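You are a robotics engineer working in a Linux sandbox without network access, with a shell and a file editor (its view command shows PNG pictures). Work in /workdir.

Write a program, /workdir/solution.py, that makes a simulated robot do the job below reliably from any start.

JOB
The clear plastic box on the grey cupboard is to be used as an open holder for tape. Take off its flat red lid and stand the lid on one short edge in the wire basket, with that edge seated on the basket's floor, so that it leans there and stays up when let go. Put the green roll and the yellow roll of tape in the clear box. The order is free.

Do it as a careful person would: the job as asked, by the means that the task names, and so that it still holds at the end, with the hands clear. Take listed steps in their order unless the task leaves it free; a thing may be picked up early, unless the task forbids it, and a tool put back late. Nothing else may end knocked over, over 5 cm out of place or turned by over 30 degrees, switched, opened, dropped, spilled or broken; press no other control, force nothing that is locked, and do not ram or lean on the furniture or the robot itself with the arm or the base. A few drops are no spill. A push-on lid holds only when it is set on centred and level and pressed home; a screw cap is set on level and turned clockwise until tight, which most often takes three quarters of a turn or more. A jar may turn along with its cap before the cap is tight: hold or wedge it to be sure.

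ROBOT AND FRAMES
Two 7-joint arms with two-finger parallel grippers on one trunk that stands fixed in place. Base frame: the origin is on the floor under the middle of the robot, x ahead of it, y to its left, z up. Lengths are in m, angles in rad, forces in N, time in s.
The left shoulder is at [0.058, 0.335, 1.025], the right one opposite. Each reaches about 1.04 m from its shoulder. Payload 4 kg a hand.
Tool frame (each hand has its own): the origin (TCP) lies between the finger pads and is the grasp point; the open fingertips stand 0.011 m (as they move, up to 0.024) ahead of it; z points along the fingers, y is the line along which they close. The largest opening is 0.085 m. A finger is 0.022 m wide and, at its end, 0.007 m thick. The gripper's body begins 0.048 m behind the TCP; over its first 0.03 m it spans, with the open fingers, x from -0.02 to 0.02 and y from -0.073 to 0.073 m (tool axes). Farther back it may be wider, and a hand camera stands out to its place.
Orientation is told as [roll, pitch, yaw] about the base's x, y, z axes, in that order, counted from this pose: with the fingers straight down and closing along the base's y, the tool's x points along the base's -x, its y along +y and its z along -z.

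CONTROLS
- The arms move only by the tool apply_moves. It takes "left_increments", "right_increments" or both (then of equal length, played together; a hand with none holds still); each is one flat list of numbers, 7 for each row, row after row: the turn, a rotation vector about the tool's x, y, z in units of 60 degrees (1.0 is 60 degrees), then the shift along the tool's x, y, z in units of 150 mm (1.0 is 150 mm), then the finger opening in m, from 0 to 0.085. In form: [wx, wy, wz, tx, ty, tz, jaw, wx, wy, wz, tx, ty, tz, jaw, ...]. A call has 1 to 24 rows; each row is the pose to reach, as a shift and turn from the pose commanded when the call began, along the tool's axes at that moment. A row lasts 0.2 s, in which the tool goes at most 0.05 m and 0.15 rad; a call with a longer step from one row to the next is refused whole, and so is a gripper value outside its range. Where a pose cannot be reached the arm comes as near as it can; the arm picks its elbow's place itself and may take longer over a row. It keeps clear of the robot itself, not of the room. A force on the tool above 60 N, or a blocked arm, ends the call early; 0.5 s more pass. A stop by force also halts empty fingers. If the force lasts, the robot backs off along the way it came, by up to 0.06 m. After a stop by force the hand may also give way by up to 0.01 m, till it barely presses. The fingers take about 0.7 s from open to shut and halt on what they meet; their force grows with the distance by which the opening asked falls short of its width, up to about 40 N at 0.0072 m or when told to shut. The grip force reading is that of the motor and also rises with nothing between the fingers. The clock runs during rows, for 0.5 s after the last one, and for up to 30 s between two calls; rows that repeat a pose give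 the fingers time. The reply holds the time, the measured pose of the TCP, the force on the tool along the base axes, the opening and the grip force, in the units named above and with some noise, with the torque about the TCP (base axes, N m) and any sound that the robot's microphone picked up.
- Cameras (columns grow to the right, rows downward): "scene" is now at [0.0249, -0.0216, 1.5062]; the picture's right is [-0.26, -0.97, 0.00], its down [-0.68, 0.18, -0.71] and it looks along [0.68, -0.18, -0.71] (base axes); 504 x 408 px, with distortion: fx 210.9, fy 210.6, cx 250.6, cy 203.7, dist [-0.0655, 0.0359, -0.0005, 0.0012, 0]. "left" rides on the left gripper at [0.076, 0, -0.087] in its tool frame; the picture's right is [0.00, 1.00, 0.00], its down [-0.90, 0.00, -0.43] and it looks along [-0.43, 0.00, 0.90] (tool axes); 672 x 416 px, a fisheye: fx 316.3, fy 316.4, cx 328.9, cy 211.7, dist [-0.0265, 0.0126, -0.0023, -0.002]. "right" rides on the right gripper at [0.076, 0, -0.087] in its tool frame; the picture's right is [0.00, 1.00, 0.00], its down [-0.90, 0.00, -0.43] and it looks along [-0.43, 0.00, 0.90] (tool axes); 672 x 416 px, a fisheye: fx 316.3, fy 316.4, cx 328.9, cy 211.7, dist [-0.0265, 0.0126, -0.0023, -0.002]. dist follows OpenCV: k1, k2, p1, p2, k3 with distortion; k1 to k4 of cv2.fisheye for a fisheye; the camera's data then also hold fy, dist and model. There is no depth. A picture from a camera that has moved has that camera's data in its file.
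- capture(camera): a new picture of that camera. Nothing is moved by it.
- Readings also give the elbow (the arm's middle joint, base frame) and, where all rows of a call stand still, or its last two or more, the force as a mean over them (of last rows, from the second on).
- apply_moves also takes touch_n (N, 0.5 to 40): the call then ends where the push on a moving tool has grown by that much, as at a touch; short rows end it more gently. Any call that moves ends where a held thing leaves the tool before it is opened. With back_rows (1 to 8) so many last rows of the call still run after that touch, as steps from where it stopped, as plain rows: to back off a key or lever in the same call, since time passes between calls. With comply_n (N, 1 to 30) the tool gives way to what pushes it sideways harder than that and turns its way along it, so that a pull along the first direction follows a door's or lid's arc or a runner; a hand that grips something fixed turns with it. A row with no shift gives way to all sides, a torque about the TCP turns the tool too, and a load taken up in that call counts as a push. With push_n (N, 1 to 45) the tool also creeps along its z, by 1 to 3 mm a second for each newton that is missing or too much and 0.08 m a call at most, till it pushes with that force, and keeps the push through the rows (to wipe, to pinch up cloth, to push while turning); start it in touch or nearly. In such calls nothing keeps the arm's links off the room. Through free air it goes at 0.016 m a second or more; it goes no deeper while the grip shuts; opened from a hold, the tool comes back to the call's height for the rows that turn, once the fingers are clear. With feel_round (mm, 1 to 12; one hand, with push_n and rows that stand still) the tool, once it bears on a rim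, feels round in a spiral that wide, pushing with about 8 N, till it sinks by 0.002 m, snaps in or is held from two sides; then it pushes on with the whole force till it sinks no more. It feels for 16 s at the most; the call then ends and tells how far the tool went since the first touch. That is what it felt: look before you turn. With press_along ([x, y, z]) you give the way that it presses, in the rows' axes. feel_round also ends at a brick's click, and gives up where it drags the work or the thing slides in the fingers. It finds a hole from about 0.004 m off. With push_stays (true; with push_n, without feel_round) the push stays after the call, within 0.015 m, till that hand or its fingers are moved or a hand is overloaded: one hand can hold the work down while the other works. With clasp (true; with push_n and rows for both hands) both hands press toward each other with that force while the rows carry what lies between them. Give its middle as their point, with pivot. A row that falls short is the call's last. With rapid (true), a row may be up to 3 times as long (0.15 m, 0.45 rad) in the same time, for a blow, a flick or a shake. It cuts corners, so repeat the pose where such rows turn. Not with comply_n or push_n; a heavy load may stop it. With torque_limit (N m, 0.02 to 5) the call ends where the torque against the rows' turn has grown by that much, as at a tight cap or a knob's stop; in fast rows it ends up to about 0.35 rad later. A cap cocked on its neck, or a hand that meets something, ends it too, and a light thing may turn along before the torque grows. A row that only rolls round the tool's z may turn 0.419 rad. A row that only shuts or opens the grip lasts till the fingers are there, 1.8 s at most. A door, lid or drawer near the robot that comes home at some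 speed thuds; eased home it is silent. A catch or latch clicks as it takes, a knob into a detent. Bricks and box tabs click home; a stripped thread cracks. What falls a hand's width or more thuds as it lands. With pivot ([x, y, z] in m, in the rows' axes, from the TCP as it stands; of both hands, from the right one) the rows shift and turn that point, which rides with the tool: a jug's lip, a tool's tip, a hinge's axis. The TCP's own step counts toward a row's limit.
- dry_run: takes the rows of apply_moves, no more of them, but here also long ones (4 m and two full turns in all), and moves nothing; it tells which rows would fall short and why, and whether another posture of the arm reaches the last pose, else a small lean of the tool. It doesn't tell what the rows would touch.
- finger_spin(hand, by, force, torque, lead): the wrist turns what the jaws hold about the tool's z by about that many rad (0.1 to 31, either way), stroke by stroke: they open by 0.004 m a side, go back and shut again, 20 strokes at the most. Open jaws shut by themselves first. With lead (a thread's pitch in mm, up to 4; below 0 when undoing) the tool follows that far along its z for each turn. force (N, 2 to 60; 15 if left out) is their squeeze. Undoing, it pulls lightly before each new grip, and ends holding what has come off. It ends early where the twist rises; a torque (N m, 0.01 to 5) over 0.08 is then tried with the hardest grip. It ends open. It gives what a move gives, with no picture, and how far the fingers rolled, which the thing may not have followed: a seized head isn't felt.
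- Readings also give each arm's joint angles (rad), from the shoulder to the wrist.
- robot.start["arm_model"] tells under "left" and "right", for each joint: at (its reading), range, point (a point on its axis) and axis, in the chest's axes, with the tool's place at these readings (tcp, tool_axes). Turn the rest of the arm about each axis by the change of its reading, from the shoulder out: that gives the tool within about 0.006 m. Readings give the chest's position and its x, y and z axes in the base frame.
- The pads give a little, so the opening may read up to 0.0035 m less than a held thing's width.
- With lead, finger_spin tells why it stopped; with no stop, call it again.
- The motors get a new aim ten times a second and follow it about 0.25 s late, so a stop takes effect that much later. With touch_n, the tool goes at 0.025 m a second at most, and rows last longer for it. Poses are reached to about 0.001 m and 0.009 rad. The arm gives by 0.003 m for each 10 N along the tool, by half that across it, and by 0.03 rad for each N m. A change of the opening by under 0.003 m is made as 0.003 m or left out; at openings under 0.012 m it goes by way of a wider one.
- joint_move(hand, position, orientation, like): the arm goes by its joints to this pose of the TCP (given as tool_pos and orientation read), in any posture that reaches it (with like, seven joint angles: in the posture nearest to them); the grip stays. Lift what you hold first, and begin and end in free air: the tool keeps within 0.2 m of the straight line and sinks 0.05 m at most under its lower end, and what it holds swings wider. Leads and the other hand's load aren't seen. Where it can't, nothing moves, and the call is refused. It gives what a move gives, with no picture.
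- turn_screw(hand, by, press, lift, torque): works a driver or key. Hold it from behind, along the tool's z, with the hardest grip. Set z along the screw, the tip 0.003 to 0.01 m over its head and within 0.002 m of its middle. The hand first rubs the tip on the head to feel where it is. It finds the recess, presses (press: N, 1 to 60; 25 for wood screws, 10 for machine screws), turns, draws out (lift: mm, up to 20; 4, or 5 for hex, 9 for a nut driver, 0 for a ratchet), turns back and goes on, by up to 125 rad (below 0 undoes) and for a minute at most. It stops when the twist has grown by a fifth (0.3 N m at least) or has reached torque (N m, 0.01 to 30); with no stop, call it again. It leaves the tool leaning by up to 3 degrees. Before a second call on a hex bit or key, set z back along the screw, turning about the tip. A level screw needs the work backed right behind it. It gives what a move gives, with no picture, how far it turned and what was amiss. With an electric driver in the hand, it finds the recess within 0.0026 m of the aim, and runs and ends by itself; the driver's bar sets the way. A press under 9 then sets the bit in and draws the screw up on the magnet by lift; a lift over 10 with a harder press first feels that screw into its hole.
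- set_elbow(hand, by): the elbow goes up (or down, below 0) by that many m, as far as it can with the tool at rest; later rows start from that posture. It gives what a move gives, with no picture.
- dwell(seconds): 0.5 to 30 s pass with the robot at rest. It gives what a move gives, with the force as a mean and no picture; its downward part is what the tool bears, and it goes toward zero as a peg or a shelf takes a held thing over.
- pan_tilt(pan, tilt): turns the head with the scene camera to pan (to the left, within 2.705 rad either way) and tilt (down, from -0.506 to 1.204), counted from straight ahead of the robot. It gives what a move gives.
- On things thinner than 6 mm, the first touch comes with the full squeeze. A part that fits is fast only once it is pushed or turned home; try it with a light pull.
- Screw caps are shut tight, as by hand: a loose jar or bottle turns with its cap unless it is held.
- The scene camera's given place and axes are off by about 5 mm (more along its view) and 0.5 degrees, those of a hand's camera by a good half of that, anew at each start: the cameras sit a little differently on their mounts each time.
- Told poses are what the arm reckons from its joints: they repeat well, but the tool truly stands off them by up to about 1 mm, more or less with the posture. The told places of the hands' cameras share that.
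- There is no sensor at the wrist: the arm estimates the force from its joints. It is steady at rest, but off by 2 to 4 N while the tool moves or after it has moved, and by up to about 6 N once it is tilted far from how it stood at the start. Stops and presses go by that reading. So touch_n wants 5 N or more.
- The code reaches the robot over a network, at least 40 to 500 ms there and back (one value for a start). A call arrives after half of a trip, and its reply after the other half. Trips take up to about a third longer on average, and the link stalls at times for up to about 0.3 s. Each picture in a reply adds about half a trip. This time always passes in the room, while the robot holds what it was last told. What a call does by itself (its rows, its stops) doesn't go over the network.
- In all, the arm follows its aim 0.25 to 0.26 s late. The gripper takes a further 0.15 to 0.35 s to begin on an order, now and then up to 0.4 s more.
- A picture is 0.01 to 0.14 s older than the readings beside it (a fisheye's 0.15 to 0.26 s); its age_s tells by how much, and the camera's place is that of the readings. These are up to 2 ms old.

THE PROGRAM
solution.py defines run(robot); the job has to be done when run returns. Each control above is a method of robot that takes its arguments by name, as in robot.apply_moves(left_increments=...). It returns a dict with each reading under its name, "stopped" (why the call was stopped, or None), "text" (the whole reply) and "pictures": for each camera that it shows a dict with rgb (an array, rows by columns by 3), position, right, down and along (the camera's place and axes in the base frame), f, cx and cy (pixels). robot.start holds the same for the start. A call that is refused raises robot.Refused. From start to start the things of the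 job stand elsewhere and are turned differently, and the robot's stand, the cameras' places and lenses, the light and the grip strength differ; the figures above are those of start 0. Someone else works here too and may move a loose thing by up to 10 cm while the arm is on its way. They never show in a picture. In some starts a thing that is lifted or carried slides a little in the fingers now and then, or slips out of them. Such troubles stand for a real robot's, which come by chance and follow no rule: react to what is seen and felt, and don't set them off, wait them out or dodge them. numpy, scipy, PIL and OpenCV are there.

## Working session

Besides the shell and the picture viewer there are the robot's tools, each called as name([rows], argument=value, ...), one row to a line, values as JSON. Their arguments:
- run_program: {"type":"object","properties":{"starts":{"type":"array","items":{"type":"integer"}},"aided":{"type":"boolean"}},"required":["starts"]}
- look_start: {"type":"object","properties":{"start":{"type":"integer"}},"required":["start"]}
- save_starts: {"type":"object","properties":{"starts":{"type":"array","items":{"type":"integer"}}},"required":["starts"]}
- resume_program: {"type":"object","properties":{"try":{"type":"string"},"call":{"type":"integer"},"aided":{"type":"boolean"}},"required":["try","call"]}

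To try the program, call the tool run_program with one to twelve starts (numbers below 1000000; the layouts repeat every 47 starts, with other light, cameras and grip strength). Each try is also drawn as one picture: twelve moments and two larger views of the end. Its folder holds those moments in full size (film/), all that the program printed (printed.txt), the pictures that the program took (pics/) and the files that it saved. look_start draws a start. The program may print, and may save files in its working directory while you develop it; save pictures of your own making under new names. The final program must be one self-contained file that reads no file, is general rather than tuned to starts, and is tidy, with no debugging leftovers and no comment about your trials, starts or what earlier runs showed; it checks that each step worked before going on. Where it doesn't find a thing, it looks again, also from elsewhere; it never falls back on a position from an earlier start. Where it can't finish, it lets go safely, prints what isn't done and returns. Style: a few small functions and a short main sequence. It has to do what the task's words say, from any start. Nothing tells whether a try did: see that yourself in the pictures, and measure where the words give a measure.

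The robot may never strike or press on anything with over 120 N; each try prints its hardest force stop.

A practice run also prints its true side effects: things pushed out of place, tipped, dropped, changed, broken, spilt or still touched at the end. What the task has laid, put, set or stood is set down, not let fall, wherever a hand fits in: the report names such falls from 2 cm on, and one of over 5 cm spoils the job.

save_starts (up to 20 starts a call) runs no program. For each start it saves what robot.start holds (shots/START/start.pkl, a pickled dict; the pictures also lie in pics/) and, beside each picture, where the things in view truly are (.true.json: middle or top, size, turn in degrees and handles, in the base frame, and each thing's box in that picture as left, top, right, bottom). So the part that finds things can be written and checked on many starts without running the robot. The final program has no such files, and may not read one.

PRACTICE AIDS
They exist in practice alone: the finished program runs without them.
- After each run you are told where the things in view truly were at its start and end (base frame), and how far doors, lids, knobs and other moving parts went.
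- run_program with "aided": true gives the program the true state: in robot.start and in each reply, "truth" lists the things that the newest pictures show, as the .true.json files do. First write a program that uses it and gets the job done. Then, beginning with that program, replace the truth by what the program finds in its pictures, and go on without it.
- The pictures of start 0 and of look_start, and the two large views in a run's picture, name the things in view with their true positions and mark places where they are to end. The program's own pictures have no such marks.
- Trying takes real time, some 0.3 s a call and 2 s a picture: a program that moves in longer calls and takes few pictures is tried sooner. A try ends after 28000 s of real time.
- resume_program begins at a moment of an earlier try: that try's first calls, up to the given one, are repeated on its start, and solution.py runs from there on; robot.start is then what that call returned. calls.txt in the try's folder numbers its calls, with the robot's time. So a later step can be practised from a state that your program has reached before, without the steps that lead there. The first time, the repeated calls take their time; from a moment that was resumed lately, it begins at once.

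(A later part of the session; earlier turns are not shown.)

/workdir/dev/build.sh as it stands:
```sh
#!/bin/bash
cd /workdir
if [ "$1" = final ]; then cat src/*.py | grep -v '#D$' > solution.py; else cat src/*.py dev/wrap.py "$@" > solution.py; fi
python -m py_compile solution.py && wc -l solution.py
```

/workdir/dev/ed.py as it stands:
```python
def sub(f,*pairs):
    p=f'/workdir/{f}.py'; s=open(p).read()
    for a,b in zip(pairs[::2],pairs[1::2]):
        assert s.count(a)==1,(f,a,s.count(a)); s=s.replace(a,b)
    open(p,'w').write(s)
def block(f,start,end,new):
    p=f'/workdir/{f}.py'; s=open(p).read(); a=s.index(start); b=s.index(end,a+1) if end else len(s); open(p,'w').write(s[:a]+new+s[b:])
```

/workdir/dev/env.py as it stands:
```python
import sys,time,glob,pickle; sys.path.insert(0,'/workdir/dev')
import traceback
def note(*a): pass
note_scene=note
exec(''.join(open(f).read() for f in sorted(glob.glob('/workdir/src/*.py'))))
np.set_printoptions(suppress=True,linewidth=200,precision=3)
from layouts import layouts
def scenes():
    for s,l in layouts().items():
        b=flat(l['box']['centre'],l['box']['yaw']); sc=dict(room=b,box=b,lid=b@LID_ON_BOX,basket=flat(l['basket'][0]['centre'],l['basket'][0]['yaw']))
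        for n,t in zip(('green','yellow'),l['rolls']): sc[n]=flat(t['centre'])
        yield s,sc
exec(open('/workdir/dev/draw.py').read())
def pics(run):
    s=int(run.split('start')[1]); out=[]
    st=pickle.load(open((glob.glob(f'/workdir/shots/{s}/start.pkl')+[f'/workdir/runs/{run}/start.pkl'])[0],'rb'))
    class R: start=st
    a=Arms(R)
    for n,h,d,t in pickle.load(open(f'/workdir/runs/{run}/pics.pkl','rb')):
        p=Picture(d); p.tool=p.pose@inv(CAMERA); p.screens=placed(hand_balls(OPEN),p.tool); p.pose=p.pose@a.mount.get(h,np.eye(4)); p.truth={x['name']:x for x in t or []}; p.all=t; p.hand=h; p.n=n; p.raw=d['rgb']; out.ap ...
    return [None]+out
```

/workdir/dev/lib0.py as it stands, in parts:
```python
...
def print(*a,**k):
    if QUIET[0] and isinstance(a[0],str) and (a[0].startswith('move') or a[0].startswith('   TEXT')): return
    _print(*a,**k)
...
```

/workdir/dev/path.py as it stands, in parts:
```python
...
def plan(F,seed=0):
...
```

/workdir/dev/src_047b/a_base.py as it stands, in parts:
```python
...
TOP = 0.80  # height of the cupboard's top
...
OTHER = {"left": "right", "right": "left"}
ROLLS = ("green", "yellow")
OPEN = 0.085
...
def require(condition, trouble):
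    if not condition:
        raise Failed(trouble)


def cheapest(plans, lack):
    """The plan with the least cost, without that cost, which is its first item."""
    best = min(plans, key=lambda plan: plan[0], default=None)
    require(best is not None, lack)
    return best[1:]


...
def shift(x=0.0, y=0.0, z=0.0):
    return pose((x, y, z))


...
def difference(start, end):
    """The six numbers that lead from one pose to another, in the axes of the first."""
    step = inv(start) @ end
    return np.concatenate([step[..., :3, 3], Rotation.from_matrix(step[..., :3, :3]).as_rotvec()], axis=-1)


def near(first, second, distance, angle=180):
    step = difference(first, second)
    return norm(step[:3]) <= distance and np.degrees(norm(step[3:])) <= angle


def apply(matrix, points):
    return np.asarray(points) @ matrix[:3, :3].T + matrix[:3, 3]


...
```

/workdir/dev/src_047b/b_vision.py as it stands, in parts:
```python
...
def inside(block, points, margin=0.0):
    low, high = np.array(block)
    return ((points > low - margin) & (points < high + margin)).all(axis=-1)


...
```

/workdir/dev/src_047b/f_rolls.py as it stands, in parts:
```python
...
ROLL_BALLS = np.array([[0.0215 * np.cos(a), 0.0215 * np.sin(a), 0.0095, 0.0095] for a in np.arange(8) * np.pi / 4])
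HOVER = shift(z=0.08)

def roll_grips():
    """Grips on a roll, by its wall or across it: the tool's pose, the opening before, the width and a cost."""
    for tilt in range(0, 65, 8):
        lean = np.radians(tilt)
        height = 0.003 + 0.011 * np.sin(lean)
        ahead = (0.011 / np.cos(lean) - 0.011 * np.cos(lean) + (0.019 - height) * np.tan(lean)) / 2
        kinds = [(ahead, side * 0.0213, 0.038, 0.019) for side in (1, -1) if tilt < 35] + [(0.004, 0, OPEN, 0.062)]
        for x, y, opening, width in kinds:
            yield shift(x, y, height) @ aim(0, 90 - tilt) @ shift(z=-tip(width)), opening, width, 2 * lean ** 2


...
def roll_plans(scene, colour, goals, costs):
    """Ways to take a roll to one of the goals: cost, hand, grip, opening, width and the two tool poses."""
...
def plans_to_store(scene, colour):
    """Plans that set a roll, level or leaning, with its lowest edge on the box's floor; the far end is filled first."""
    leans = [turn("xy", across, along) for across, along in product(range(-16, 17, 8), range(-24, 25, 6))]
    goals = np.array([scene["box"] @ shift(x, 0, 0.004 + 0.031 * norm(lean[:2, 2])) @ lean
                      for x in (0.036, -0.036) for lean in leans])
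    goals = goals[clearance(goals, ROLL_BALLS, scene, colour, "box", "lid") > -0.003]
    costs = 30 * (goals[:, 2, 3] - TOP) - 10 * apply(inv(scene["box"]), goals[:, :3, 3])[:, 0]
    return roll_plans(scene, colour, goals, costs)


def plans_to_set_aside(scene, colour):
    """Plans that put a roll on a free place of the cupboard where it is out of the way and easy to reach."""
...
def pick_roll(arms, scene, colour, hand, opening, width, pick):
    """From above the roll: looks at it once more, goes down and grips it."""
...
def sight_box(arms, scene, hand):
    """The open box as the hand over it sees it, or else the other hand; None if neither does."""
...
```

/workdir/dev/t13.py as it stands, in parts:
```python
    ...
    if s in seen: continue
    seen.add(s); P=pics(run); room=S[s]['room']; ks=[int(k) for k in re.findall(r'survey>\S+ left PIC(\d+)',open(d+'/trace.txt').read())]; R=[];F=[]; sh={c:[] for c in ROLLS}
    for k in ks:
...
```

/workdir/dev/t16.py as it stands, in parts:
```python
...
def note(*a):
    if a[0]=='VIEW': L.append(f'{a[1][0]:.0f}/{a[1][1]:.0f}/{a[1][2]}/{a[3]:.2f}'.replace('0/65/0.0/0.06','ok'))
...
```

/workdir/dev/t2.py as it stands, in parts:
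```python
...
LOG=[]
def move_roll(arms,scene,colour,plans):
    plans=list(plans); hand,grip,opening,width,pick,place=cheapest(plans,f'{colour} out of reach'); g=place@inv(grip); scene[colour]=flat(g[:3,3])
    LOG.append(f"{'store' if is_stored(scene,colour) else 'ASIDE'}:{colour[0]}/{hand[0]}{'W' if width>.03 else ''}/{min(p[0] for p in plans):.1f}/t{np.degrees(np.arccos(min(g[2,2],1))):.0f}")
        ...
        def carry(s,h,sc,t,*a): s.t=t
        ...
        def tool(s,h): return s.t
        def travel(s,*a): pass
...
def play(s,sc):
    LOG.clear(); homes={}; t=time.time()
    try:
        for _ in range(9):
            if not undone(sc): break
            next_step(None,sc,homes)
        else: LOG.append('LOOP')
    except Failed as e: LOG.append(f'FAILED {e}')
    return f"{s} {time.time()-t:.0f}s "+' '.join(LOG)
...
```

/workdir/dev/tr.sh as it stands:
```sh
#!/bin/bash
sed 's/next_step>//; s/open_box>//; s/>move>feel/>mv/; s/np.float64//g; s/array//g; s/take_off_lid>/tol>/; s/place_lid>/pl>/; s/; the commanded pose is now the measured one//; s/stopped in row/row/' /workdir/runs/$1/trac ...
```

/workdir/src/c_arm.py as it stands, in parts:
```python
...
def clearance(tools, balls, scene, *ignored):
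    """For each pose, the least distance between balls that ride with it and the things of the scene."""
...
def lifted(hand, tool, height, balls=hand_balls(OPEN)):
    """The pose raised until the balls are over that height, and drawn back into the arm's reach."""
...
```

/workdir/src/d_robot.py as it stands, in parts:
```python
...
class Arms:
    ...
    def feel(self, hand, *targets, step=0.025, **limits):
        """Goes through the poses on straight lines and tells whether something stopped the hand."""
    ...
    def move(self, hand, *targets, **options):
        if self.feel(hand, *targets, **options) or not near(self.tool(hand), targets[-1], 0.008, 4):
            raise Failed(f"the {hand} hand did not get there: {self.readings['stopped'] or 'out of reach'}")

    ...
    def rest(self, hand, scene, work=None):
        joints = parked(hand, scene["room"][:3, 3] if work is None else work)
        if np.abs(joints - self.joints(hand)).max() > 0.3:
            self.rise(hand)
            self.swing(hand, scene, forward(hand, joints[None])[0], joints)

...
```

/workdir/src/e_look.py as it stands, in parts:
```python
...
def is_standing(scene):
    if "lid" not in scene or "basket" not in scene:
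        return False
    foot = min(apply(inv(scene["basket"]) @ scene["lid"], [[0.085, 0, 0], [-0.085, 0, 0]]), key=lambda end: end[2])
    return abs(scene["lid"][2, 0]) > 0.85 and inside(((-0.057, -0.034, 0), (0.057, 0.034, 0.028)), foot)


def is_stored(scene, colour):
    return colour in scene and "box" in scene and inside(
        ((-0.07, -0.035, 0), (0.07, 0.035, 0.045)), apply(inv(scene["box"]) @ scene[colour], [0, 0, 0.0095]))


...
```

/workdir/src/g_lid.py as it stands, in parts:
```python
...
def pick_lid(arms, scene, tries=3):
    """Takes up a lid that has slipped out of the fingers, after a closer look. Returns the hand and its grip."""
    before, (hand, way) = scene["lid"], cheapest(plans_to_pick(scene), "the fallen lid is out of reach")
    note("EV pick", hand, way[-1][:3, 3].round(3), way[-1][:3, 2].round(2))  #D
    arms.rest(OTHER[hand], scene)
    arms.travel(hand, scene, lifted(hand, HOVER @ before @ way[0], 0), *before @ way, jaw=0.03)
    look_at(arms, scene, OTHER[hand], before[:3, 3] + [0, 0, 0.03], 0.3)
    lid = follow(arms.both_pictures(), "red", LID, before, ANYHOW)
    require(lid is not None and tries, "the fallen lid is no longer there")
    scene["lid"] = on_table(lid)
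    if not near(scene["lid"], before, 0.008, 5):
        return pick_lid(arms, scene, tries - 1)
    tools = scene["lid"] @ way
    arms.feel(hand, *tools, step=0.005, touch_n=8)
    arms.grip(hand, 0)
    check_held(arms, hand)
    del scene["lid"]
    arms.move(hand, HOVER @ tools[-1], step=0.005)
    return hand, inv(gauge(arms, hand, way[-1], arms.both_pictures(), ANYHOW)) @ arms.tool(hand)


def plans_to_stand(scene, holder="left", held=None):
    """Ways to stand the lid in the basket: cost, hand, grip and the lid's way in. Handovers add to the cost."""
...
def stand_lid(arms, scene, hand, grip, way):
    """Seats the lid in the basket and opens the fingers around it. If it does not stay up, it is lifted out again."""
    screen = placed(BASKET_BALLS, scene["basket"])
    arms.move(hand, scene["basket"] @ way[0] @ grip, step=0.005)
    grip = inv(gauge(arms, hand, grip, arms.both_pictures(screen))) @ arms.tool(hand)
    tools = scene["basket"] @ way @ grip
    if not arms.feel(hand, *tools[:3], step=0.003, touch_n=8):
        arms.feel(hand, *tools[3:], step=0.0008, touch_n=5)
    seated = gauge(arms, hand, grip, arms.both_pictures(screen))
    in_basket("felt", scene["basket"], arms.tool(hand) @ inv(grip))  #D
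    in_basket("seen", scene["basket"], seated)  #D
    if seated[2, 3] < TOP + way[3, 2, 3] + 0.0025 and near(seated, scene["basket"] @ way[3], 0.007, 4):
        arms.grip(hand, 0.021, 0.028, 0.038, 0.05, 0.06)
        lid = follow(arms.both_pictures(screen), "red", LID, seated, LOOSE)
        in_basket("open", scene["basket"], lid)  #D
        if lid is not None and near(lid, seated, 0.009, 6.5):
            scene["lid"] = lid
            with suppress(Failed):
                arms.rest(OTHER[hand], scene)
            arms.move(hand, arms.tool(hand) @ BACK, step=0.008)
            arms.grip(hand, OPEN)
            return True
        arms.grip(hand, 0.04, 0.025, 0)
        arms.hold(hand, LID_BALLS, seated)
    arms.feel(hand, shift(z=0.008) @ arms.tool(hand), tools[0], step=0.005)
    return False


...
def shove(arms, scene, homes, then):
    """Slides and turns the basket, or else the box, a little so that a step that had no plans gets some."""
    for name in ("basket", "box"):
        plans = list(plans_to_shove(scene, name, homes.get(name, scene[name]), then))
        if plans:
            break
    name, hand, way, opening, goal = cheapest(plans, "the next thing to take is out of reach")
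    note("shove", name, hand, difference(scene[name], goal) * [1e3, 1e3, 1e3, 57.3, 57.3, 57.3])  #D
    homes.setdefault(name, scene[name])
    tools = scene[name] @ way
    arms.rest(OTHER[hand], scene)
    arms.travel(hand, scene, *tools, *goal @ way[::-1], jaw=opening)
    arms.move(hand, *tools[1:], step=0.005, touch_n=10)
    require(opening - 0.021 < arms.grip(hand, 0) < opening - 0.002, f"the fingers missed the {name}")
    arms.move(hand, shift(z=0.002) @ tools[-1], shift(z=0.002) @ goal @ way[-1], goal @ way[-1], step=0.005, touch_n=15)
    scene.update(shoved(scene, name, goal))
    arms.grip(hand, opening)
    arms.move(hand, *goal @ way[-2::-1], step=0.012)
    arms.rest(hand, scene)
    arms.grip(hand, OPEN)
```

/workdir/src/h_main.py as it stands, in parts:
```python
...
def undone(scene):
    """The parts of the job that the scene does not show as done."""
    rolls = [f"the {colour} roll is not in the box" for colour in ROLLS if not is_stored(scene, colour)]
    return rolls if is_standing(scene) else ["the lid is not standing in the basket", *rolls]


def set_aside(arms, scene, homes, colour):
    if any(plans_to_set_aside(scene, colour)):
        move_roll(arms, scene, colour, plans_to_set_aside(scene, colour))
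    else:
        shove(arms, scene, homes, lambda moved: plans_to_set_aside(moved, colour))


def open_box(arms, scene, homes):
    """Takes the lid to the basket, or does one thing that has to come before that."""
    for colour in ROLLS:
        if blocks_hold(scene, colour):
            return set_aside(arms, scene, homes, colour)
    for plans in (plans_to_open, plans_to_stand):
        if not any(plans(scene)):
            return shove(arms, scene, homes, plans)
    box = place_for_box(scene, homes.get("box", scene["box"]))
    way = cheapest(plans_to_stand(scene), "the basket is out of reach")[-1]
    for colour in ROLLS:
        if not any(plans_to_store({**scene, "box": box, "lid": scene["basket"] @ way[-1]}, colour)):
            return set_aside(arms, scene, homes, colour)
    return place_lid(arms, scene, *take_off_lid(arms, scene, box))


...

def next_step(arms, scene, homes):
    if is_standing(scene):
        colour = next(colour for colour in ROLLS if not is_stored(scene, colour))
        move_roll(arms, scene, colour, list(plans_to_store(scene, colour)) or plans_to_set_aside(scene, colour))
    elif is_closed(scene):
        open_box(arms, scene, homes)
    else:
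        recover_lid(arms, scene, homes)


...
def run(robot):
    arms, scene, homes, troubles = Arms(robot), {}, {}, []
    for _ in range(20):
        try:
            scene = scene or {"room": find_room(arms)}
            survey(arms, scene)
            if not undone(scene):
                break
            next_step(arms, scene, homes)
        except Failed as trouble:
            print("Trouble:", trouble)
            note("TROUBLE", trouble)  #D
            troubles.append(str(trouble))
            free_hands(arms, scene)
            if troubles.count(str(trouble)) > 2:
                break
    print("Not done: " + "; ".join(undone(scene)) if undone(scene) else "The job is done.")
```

run_program(starts=[1,28,16], aided=true)

```text
start 1: the program ran to its end; ended at 654 s after 341 calls; force stops 0; side effects: none; picture: runs/050_start1/film.png
truly, at the start (base frame, m): store box middle [0.623, 0.523, 0.83], turned 90.0 degrees; lid middle [0.623, 0.523, 0.859], turned 90.0 degrees; wire basket middle [0.757, 0.665, 0.83], turned -176.0 degrees; insulating tape middle [0.438, 0.591, 0.809], turned -157.0 degrees; insulating tape middle [0.583, 0.378, 0.809], turned -53.0 degrees; buffed ring middle [0.496, 0.635, 0.801], turned -160.0 degrees; buffed ring middle [0.507, 0.668, 0.801], turned 100.0 degrees; buffed ring middle [0.495, 0.703, 0.801], turned 0.0 degrees; cleaner timer dial middle [0.53, 0.833, 0.862], turned to 0.0 degrees (shut 0.0, open 150.0)
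truly, at the end (base frame, m): store box middle [0.612, 0.512, 0.83], turned 70.0 degrees; lid middle [0.785, 0.677, 0.9], turned 105.0 degrees; wire basket middle [0.757, 0.665, 0.83], turned -176.0 degrees; insulating tape middle [0.625, 0.548, 0.813], turned -133.0 degrees; insulating tape middle [0.603, 0.479, 0.813], turned -118.0 degrees; buffed ring middle [0.496, 0.635, 0.801], turned -160.0 degrees; buffed ring middle [0.507, 0.668, 0.801], turned 100.0 degrees; buffed ring middle [0.495, 0.703, 0.801], turned 0.0 degrees; cleaner timer dial middle [0.53, 0.833, 0.862], turned to 0.0 degrees (shut 0.0, open 150.0); cleaner lid middle [0.621, 0.873, 0.926], turned to -0.0 degrees (shut 0.0, open 105.0); ultrasonic cleaner middle [0.613, 0.873, 0.861], turned -90.0 degrees
truly, parts that move: cleaner timer dial turns from 0 (shut) to 150 (open) degrees: 0 at the start, 0 to 0 on the way, 0 at the end; cleaner lid turns from 0 (shut) to 105 (open) degrees: -0 at the start, -0 to -0 on the way, -0 at the end; cleaner start key slides from 0 (shut) to 2 (open) mm: -0 at the start, -0 to -0 on the way, -0 at the end; right low cupboard door turns from 0 (shut) to 108 (open) degrees: 0 at the start, 0 to 0 on the way, 0 at the end; top drawer slides from 0 (shut) to 315 (open) mm: 0 at the start, 0 to 0 on the way, 0 at the end
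Trouble: the fingers missed the yellow roll
The job is done.

start 28: the program ran to its end; ended at 560 s after 294 calls; force stops 0; side effects: none; picture: runs/050_start28/film.png
truly, at the start (base frame, m): store box middle [0.798, -0.003, 0.83], turned 45.0 degrees; lid middle [0.798, -0.003, 0.859], turned 45.0 degrees; wire basket middle [0.954, 0.079, 0.83], turned 110.0 degrees; insulating tape middle [0.545, -0.031, 0.809], turned -4.0 degrees; insulating tape middle [0.6, -0.139, 0.809], turned 0.0 degrees
truly, at the end (base frame, m): store box middle [0.776, -0.024, 0.83], turned 45.0 degrees; lid middle [0.955, 0.046, 0.901], turned 18.0 degrees; wire basket middle [0.954, 0.077, 0.83], turned 110.0 degrees; insulating tape middle [0.799, -0.001, 0.813], turned -48.0 degrees; insulating tape middle [0.75, -0.046, 0.813], turned 163.0 degrees; buffed ring middle [0.788, 0.166, 0.801], turned 155.0 degrees; buffed ring middle [0.82, 0.181, 0.801], turned 55.0 degrees; buffed ring middle [0.836, 0.215, 0.801], turned -45.0 degrees; cleaner timer dial middle [0.953, 0.281, 0.862], turned to 0.0 degrees (shut 0.0, open 150.0); cleaner lid middle [1.046, 0.243, 0.926], turned to -0.0 degrees (shut 0.0, open 105.0); ultrasonic cleaner middle [1.04, 0.25, 0.861], turned -135.0 degrees; cleaner start key middle [1.012, 0.324, 0.856], slid to -0.0 (shut 0.0, open 0.002)
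truly, parts that move: cleaner timer dial turns from 0 (shut) to 150 (open) degrees: 0 at the start, 0 to 0 on the way, 0 at the end; cleaner lid turns from 0 (shut) to 105 (open) degrees: -0 at the start, -0 to -0 on the way, -0 at the end; cleaner start key slides from 0 (shut) to 2 (open) mm: -0 at the start, -0 to -0 on the way, -0 at the end; top drawer slides from 0 (shut) to 315 (open) mm: 0 at the start, 0 to 0 on the way, 0 at the end; right low cupboard door turns from 0 (shut) to 108 (open) degrees: 0 at the start, 0 to 0 on the way, 0 at the end
Trouble: the right hand did not get there: stopped in row 3 (right hand): the held thing left the tool; the commanded pose is now the measured one
The job is done.

start 16: the program ran to its end; ended at 721 s after 391 calls; force stops 0; side effects: none; picture: runs/050_start16/film.png
truly, at the start (base frame, m): store box middle [0.66, 0.537, 0.83], turned 86.0 degrees; lid middle [0.66, 0.537, 0.859], turned 86.0 degrees; wire basket middle [0.809, 0.659, 0.83], turned -133.0 degrees; insulating tape middle [0.53, 0.448, 0.809], turned 26.0 degrees; insulating tape middle [0.557, 0.236, 0.809], turned -17.0 degrees; buffed ring middle [0.541, 0.658, 0.801], turned -164.0 degrees; buffed ring middle [0.555, 0.69, 0.801], turned 96.0 degrees; buffed ring middle [0.545, 0.726, 0.801], turned -4.0 degrees; cleaner timer dial middle [0.59, 0.853, 0.862], turned to 0.0 degrees (shut 0.0, open 150.0)
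truly, at the end (base frame, m): store box middle [0.659, 0.537, 0.83], turned 65.0 degrees; lid middle [0.832, 0.671, 0.901], turned 136.0 degrees; wire basket middle [0.808, 0.657, 0.83], turned -131.0 degrees; insulating tape middle [0.675, 0.573, 0.813], turned 4.0 degrees; insulating tape middle [0.645, 0.504, 0.813], turned -83.0 degrees; buffed ring middle [0.541, 0.658, 0.801], turned -164.0 degrees; buffed ring middle [0.555, 0.69, 0.801], turned 96.0 degrees; buffed ring middle [0.545, 0.726, 0.801], turned -4.0 degrees; cleaner timer dial middle [0.59, 0.853, 0.862], turned to 0.0 degrees (shut 0.0, open 150.0); cleaner lid middle [0.684, 0.886, 0.926], turned to -0.0 degrees (shut 0.0, open 105.0); ultrasonic cleaner middle [0.676, 0.886, 0.861], turned -94.0 degrees; cleaner start key middle [0.606, 0.924, 0.856], slid to -0.0 (shut 0.0, open 0.002)
truly, parts that move: cleaner timer dial turns from 0 (shut) to 150 (open) degrees: 0 at the start, 0 to 0 on the way, 0 at the end; cleaner lid turns from 0 (shut) to 105 (open) degrees: -0 at the start, -0 to -0 on the way, -0 at the end; cleaner start key slides from 0 (shut) to 2 (open) mm: -0 at the start, -0 to -0 on the way, -0 at the end; right low cupboard door turns from 0 (shut) to 108 (open) degrees: 0 at the start, 0 to 0 on the way, 0 at the end; top drawer slides from 0 (shut) to 315 (open) mm: 0 at the start, 0 to 0 on the way, 0 at the end
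Trouble: the fingers missed the green roll
The job is done.
```

```bash
cd /workdir && python dev/sum.py 050 | cut -c1-620; echo; Q=1 dev/tr.sh 050_start1 200 | grep -m1 -A22 'raise_elbow' | grep -E '^#|REFUSED'
```

```text
050_start1 0.620,0.526,90 0.636,0.535,89 0.622,0.530,90 0.622,0.522,90 y/l !!the fingers missed the yellow roll y/l b0 shove box left touch6.5 PEEL(0,T,-2N,0.017) g2/2 g3/1 g6/1 elbow147 g7/1 g1/1 g4/1 s[41,-10,18,-121,8,-10] o[45,-12,18,-121,9,-10] g/l b1 y/l b6
050_start16 0.674,0.544,86 0.666,0.532,86 0.675,0.543,86 0.661,0.536,86 shove box left g/l b0 touch6.3 PEEL(0,T,-3N,0.017) g1/1 g3/1 g5/2 g2/1 g0/0 g0/0 s[38,-13,35,-115,8,-11] g0/1 g0/0 g0/0 s[38,-13,28,-116,8,-11] g0/0 g0/0 g0/0 s[37,-13,19,-121,7,-11] o[37,-13,19,-121,7,-10] g/l !!the fingers missed the green roll g/l b1 y/l b2
050_start28 0.789,-0.002,44 0.785,-0.004,45 0.784,-0.012,45 0.793,0.000,44 y/r b0 touch6.7 PEEL(0,T,-3N,0.017) g1/1 g1/1 g1/0 g1/0 g1/0 s[38,-15,19,-121,8,-11] o[39,-15,19,-121,8,-11] g/r b2 y/r STOP@233:move_roll>carry>move:the held thing left the tool !!the right hand did not get there: stopped in row 3 (right hand): the held thing  y/r b2

# EV elbow147
# VIEW [25.  25.   0.3] 1.924 0.06
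# fit follow 0.754 (([0.7877, 0.6694, 1.0025]), (104.0), ([0.97, 0.2 , 0.13]))
# gauge [ 1.2  6.3 -1.1  0.8 -0.1 -0.6]
# fit sight_basket 2.157 (([0.7542, 0.664 , 0.8   ]), (4.0), ([0., 0., 1.]))
# fit follow 0.903 (([0.7889, 0.673 , 0.9573]), (101.3), ([0.98, 0.19, 0.11]))
# gauge [ 0.   0.4 -1.   0.1 -1.1  0.2]
```

```bash
cd /workdir && Q=1 dev/tr.sh 050_start16 200 | grep -E 'stand_lid>(feel|mv)|wire basket' | head -30
```

```text
     = wire basket [0.809, 0.659, 0.83] y-133.0 t0 [0.8, 0.86]
196 t381.0 pl>stand_lid>mv left p[0.7998,0.6779,1.0133] F[-1.9,-2.9,1.6] w0.0164 g41.5 q[-0.9,1.1,-0.3,1.1,1.7,-0.9,-0.9]
201 t387.6 pl>stand_lid>feel left p[0.7991,0.676,0.9734] F[-3.2,-2.3,-0.6] w0.0164 g42.2 q[-0.9,1.1,-0.3,1.1,1.6,-0.9,-0.8] STOP row 17 (left hand): the force on the tool changed by as much as was ask
206 t392.5 pl>stand_lid>feel left p[0.7994,0.6779,1.0131] F[-0.3,-1.9,-2.6] w0.0164 g41.9 q[-0.9,1.1,-0.3,1.1,1.7,-0.9,-0.9]
221 t420.8 pl>stand_lid>mv left p[0.7994,0.6768,1.013] F[2.3,-2.9,1.7] w0.0164 g41.7 q[-0.9,1.1,-0.3,1.1,1.6,-0.9,-0.9]
226 t427.7 pl>stand_lid>feel left p[0.7985,0.6749,0.9666] F[1.0,-2.2,0.4] w0.0164 g41.8 q[-0.9,1.1,-0.3,1.2,1.5,-0.8,-0.7] STOP row 17 (left hand): the force on the tool changed by as much as was aske
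231 t432.9 pl>stand_lid>feel left p[0.7962,0.678,1.0124] F[0.6,-3.3,-2.0] w0.0164 g41.9 q[-0.9,1.1,-0.3,1.1,1.6,-0.9,-0.8]
     = wire basket [0.807, 0.659, 0.83] y-132.0 t0 [0.8, 0.86]
246 t459.9 pl>stand_lid>mv left p[0.7985,0.6763,1.0132] F[0.8,-2.6,2.2] w0.0164 g41.8 q[-0.9,1.1,-0.3,1.1,1.6,-0.9,-0.9]
251 t466.5 pl>stand_lid>feel left p[0.7985,0.6749,0.9678] F[-3.4,-2.4,3.6] w0.0164 g41.3 q[-0.9,1.1,-0.3,1.2,1.5,-0.8,-0.7]
252 t470.9 pl>stand_lid>feel left p[0.7977,0.672,0.9577] F[0.3,-2.6,2.0] w0.0164 g41.6 q[-0.9,1.1,-0.4,1.3,1.4,-0.8,-0.5] STOP row 17 (left hand): the force on the tool changed by as much as was asked
     = wire basket [0.807, 0.657, 0.83] y-131.0 t0 [0.8, 0.86]
269 t493.3 pl>stand_lid>mv left p[0.7409,0.6812,0.9676] F[1.9,-3.3,-0.1] w0.06 g0.0 q[-1.0,1.0,-0.4,1.5,1.4,-0.8,-0.4]
```

```bash
cd /workdir && grep -h 'move_roll>feel' runs/04[0-9]*/trace.txt runs/050*/trace.txt | wc -l; grep 'move_roll>feel' runs/04[0-9]*/trace.txt runs/050*/trace.txt | grep STOP | sed 's/trace.txt//; s/next_step>//; s/ q\[.*STOP stopped in//' | cut -c1-150; echo; grep 'pick_roll>move>feel' runs/04[2-9]*/trace.txt runs/050*/trace.txt | grep STOP | sed 's/trace.txt//; s/next_step>//; s/ q\[.*STOP stopped in//' | cut -c1-170
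```

```text
129
runs/045_start13/:260 t566.5 move_roll>feel right p[0.7875,-0.0896,0.8391] F[-1.6,-2.3,2.3] w0.016 g41.2 row 17 (right hand): the force on the tool ch
runs/049_start25/:246 t457.6 move_roll>feel right p[0.7983,-0.1264,0.8437] F[1.6,-0.1,2.9] w0.016 g41.9 row 17 (right hand): the force on the tool cha

runs/045_start10/:18 t44.9 open_box>set_aside>move_roll>pick_roll>move>feel right p[0.6927,-0.0485,0.8358] F[0.7,-1.1,0.2] w0.0383 g0.7 row 18 (right hand): the force on 
runs/047_start17/:168 t333.4 move_roll>pick_roll>move>feel right p[0.8781,-0.0212,0.8434] F[-2.3,-0.3,4.0] w0.038 g0.3 row 17 (right hand): the force on the tool changed 
runs/047_start18/:125 t237.2 move_roll>pick_roll>move>feel right p[0.5605,-0.0167,0.8419] F[-0.7,-0.2,2.6] w0.0385 g0.8 row 17 (right hand): the force on the tool changed
runs/047_start27/:23 t46.1 open_box>set_aside>move_roll>pick_roll>move>feel right p[0.6667,-0.0794,0.842] F[-1.0,2.0,1.1] w0.038 g0.2 row 18 (right hand): the force on th
runs/048_start1/:23 t44.4 open_box>set_aside>move_roll>pick_roll>move>feel left p[0.5628,0.3767,0.8416] F[0.8,1.0,2.3] w0.0384 g0.0 row 18 (left hand): the force on the t
```

```bash
cd /workdir && python - <<'E'
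exec(open('dev/ed.py').read())
sub('src/g_lid','''    if not arms.feel(hand, *tools[:3], step=0.003, touch_n=8):
''','''    arms.feel(hand, *tools[:3], step=0.003, touch_n=8)
    if near(arms.tool(hand), tools[2], 0.008):
''')
sub('src/f_rolls','''    """Plans that set a roll, level or leaning, with its lowest edge on the box's floor; the far end is filled first."""
''','''    """Plans that set a roll, level or leaning, on the box's floor, far end first, or else on the other roll."""
''','''    goals = np.array([scene["box"] @ shift(x, 0, 0.004 + 0.031 * norm(lean[:2, 2])) @ lean
                      for x in (0.036, -0.036) for lean in leans])
    goals = goals[clearance(goals, ROLL_BALLS, scene, colour, "box", "lid") > -0.003]
    costs = 30 * (goals[:, 2, 3] - TOP) - 10 * apply(inv(scene["box"]), goals[:, :3, 3])[:, 0]
    return roll_plans(scene, colour, goals, costs)
''','''    for floor in (0.004, 0.023):
        goals = np.array([scene["box"] @ shift(x, 0, floor + 0.031 * norm(lean[:2, 2])) @ lean
                          for x in (0.036, -0.036) for lean in leans])
        goals = goals[clearance(goals, ROLL_BALLS, scene, colour, "box", "lid") > -0.003]
        costs = 30 * (goals[:, 2, 3] - TOP) - 10 * apply(inv(scene["box"]), goals[:, :3, 3])[:, 0]
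        plans = list(roll_plans(scene, colour, goals, costs))
        if plans or not any(is_stored(scene, other) for other in ROLLS):
            break
    return plans
''')
block('src/f_rolls','def move_roll',None,'''def lower_roll(arms, hand, place):
    """Tells whether the held roll comes down to about that place."""
    arms.feel(hand, shift(z=0.06) @ place, place, step=0.005, touch_n=8)
    return near(arms.tool(hand), place, 0.022)


def move_roll(arms, scene, colour, plans):
    """Carries out the cheapest plan. If the box has moved or the roll does not go in, it goes back to where it lay."""
    hand, grip, opening, width, pick, place = cheapest(plans, f"the {colour} roll is out of reach")
    note("roll plan", colour, hand, width, pick[2, 2], place[2, 2], (inv(scene["box"]) @ place @ inv(grip))[:3, 2:].T.ravel())  #D
    into_box = is_stored({**scene, colour: place @ inv(grip)}, colour)
    arms.rest(OTHER[hand], scene)
    arms.travel(hand, scene, hover(hand, pick), pick, HOVER @ pick, HOVER @ place, place)
    pick_roll(arms, scene, colour, hand, opening, width, pick)
    arms.carry(hand, scene, hover(hand, place), place)
    box = sight_box(arms, scene, hand) if into_box else scene["box"]
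    require(abs(arms.width(hand) - width) < 0.006, f"the {colour} roll slipped")
    unmoved = box is not None and near(box, scene["box"], 0.015, 8)
    note("EV", unmoved and "b%.0f" % (1e3 * norm(difference(box, scene["box"])[:3])))  #D
    if not (unmoved and lower_roll(arms, hand, box @ inv(scene["box"]) @ place)):
        note("EV putback")  #D
        arms.carry(hand, scene, hover(hand, pick), pick)
        lower_roll(arms, hand, pick)
    arms.grip(hand, width + 0.003, width + 0.012)
    place = arms.tool(hand)
    scene[colour] = place @ inv(grip)
    arms.move(hand, shift(z=0.06) @ place, hover(hand, place), step=0.01)
    arms.rest(hand, scene)
    arms.grip(hand, OPEN)


''')
sub('src/f_rolls','''def roll_grips():''','''def hover(hand, tool):
    return lifted(hand, HOVER @ tool, 0)


def roll_grips():''')
sub('src/g_lid','lifted(hand, HOVER @ before @ way[0], 0)','hover(hand, before @ way[0])')
sub('src/h_main','list(plans_to_store(scene, colour)) or','plans_to_store(scene, colour) or','''if not any(plans_to_store({**scene, "box": box, "lid": scene["basket"] @ way[-1]}, colour)):''','''if not plans_to_store({**scene, "box": box, "lid": scene["basket"] @ way[-1]}, colour):''')
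E
cat > dev/t17.py <<'E'
# random mover stress of the planner: rolls are displaced by up to 10 cm at their first pick
exec(open('/workdir/dev/t2.py').read().split("if __name__")[0])
from multiprocessing import Pool
_mr=move_roll; ST={}
def move_roll(arms,scene,colour,plans):
    plans=list(plans); cheapest(plans,f'{colour} out of reach at {apply(inv(scene["room"]),scene[colour][:3,3])}')
    if ST['n'] and ST['rng'].random()<0.6:
        for _ in range(50):
            a=ST['rng'].uniform(0,6.28); d=ST['rng'].uniform(0.05,0.1); g=shift(d*np.cos(a),d*np.sin(a))@scene[colour]; p=apply(inv(scene['room']),g[:3,3])
            if inside(((-0.32,-0.175,-1),(0.6,0.21,1)),p) and clearance(shift(z=0.005)@g[None],ROLL_BALLS,scene,colour)[0]>0.004:
                scene[colour]=g; ST['n']-=1; LOG.append(f'MOVED{colour[0]}{(p[:2]*100).round().astype(int)}'); return
    _mr(arms,scene,colour,plans)
def place_lid(arms,scene,holder,grip):
    hand,wanted,way=cheapest(plans_to_stand(scene,holder,grip),'stand'); scene['lid']=scene['basket']@way[3]
S=dict(scenes())
def job(a):
    s,k=a; ST.update(n=2,rng=np.random.default_rng(s*100+k)); return play(s,dict(S[s]))
import os; print(os.cpu_count())
with Pool(4) as P:
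    R=P.map(job,[(s,k) for s in S for k in range(int(sys.argv[1]))])
bad=[r for r in R if 'FAILED' in r or 'LOOP' in r]; print(len(bad),'of',len(R)); print('\n'.join(bad[:25]))
E
export OMP_NUM_THREADS=1; time python dev/t17.py 8
```

```text
2
1 of 272
32 2s tip12/-25N MOVEDg[9 1] FAILED green out of reach at [0.092 0.008 0.   ]
real	8m7.632s
user	15m4.214s
sys	0m45.517s
```

```bash
cd /workdir && python - <<'E'
exec(open('dev/ed.py').read())
sub('src/h_main','''def next_step(arms, scene, homes):
    if is_standing(scene):
        colour = next(colour for colour in ROLLS if not is_stored(scene, colour))
        move_roll(arms, scene, colour, plans_to_store(scene, colour) or plans_to_set_aside(scene, colour))
''','''def store_roll(arms, scene, homes):
    """Puts a roll in the box, or first brings one into reach."""
    outside = [colour for colour in ROLLS if not is_stored(scene, colour)]
    for colour in outside:
        plans = plans_to_store(scene, colour)
        if plans:
            return move_roll(arms, scene, colour, plans)
    return set_aside(arms, scene, homes, outside[0])


def next_step(arms, scene, homes):
    if is_standing(scene):
        store_roll(arms, scene, homes)
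''','homes.get("box", scene["box"])','homes["box"]','''            if not undone(scene):
                break
''','''            homes = homes or dict(scene)
            if not undone(scene):
                break
''')
sub('src/g_lid','homes.get(name, scene[name])','homes[name]','''    homes.setdefault(name, scene[name])
''','')
sub('dev/t2','homes={}','homes=dict(sc)')
E
cat > dev/t18.py <<'E'
exec(open('/workdir/dev/t17.py').read().split("import os")[0])
for k in range(8):
    r=job((32,k))
    if 'MOVEDg[9 1]' in r: print(r)
E
python dev/t18.py; dev/build.sh
```

```text
32 2s tip12/-25N MOVEDg[9 1] MOVEDy[-24   4] store:y/r/-2.5/t18 FAILED no shove for <lambda>
1530 solution.py
```

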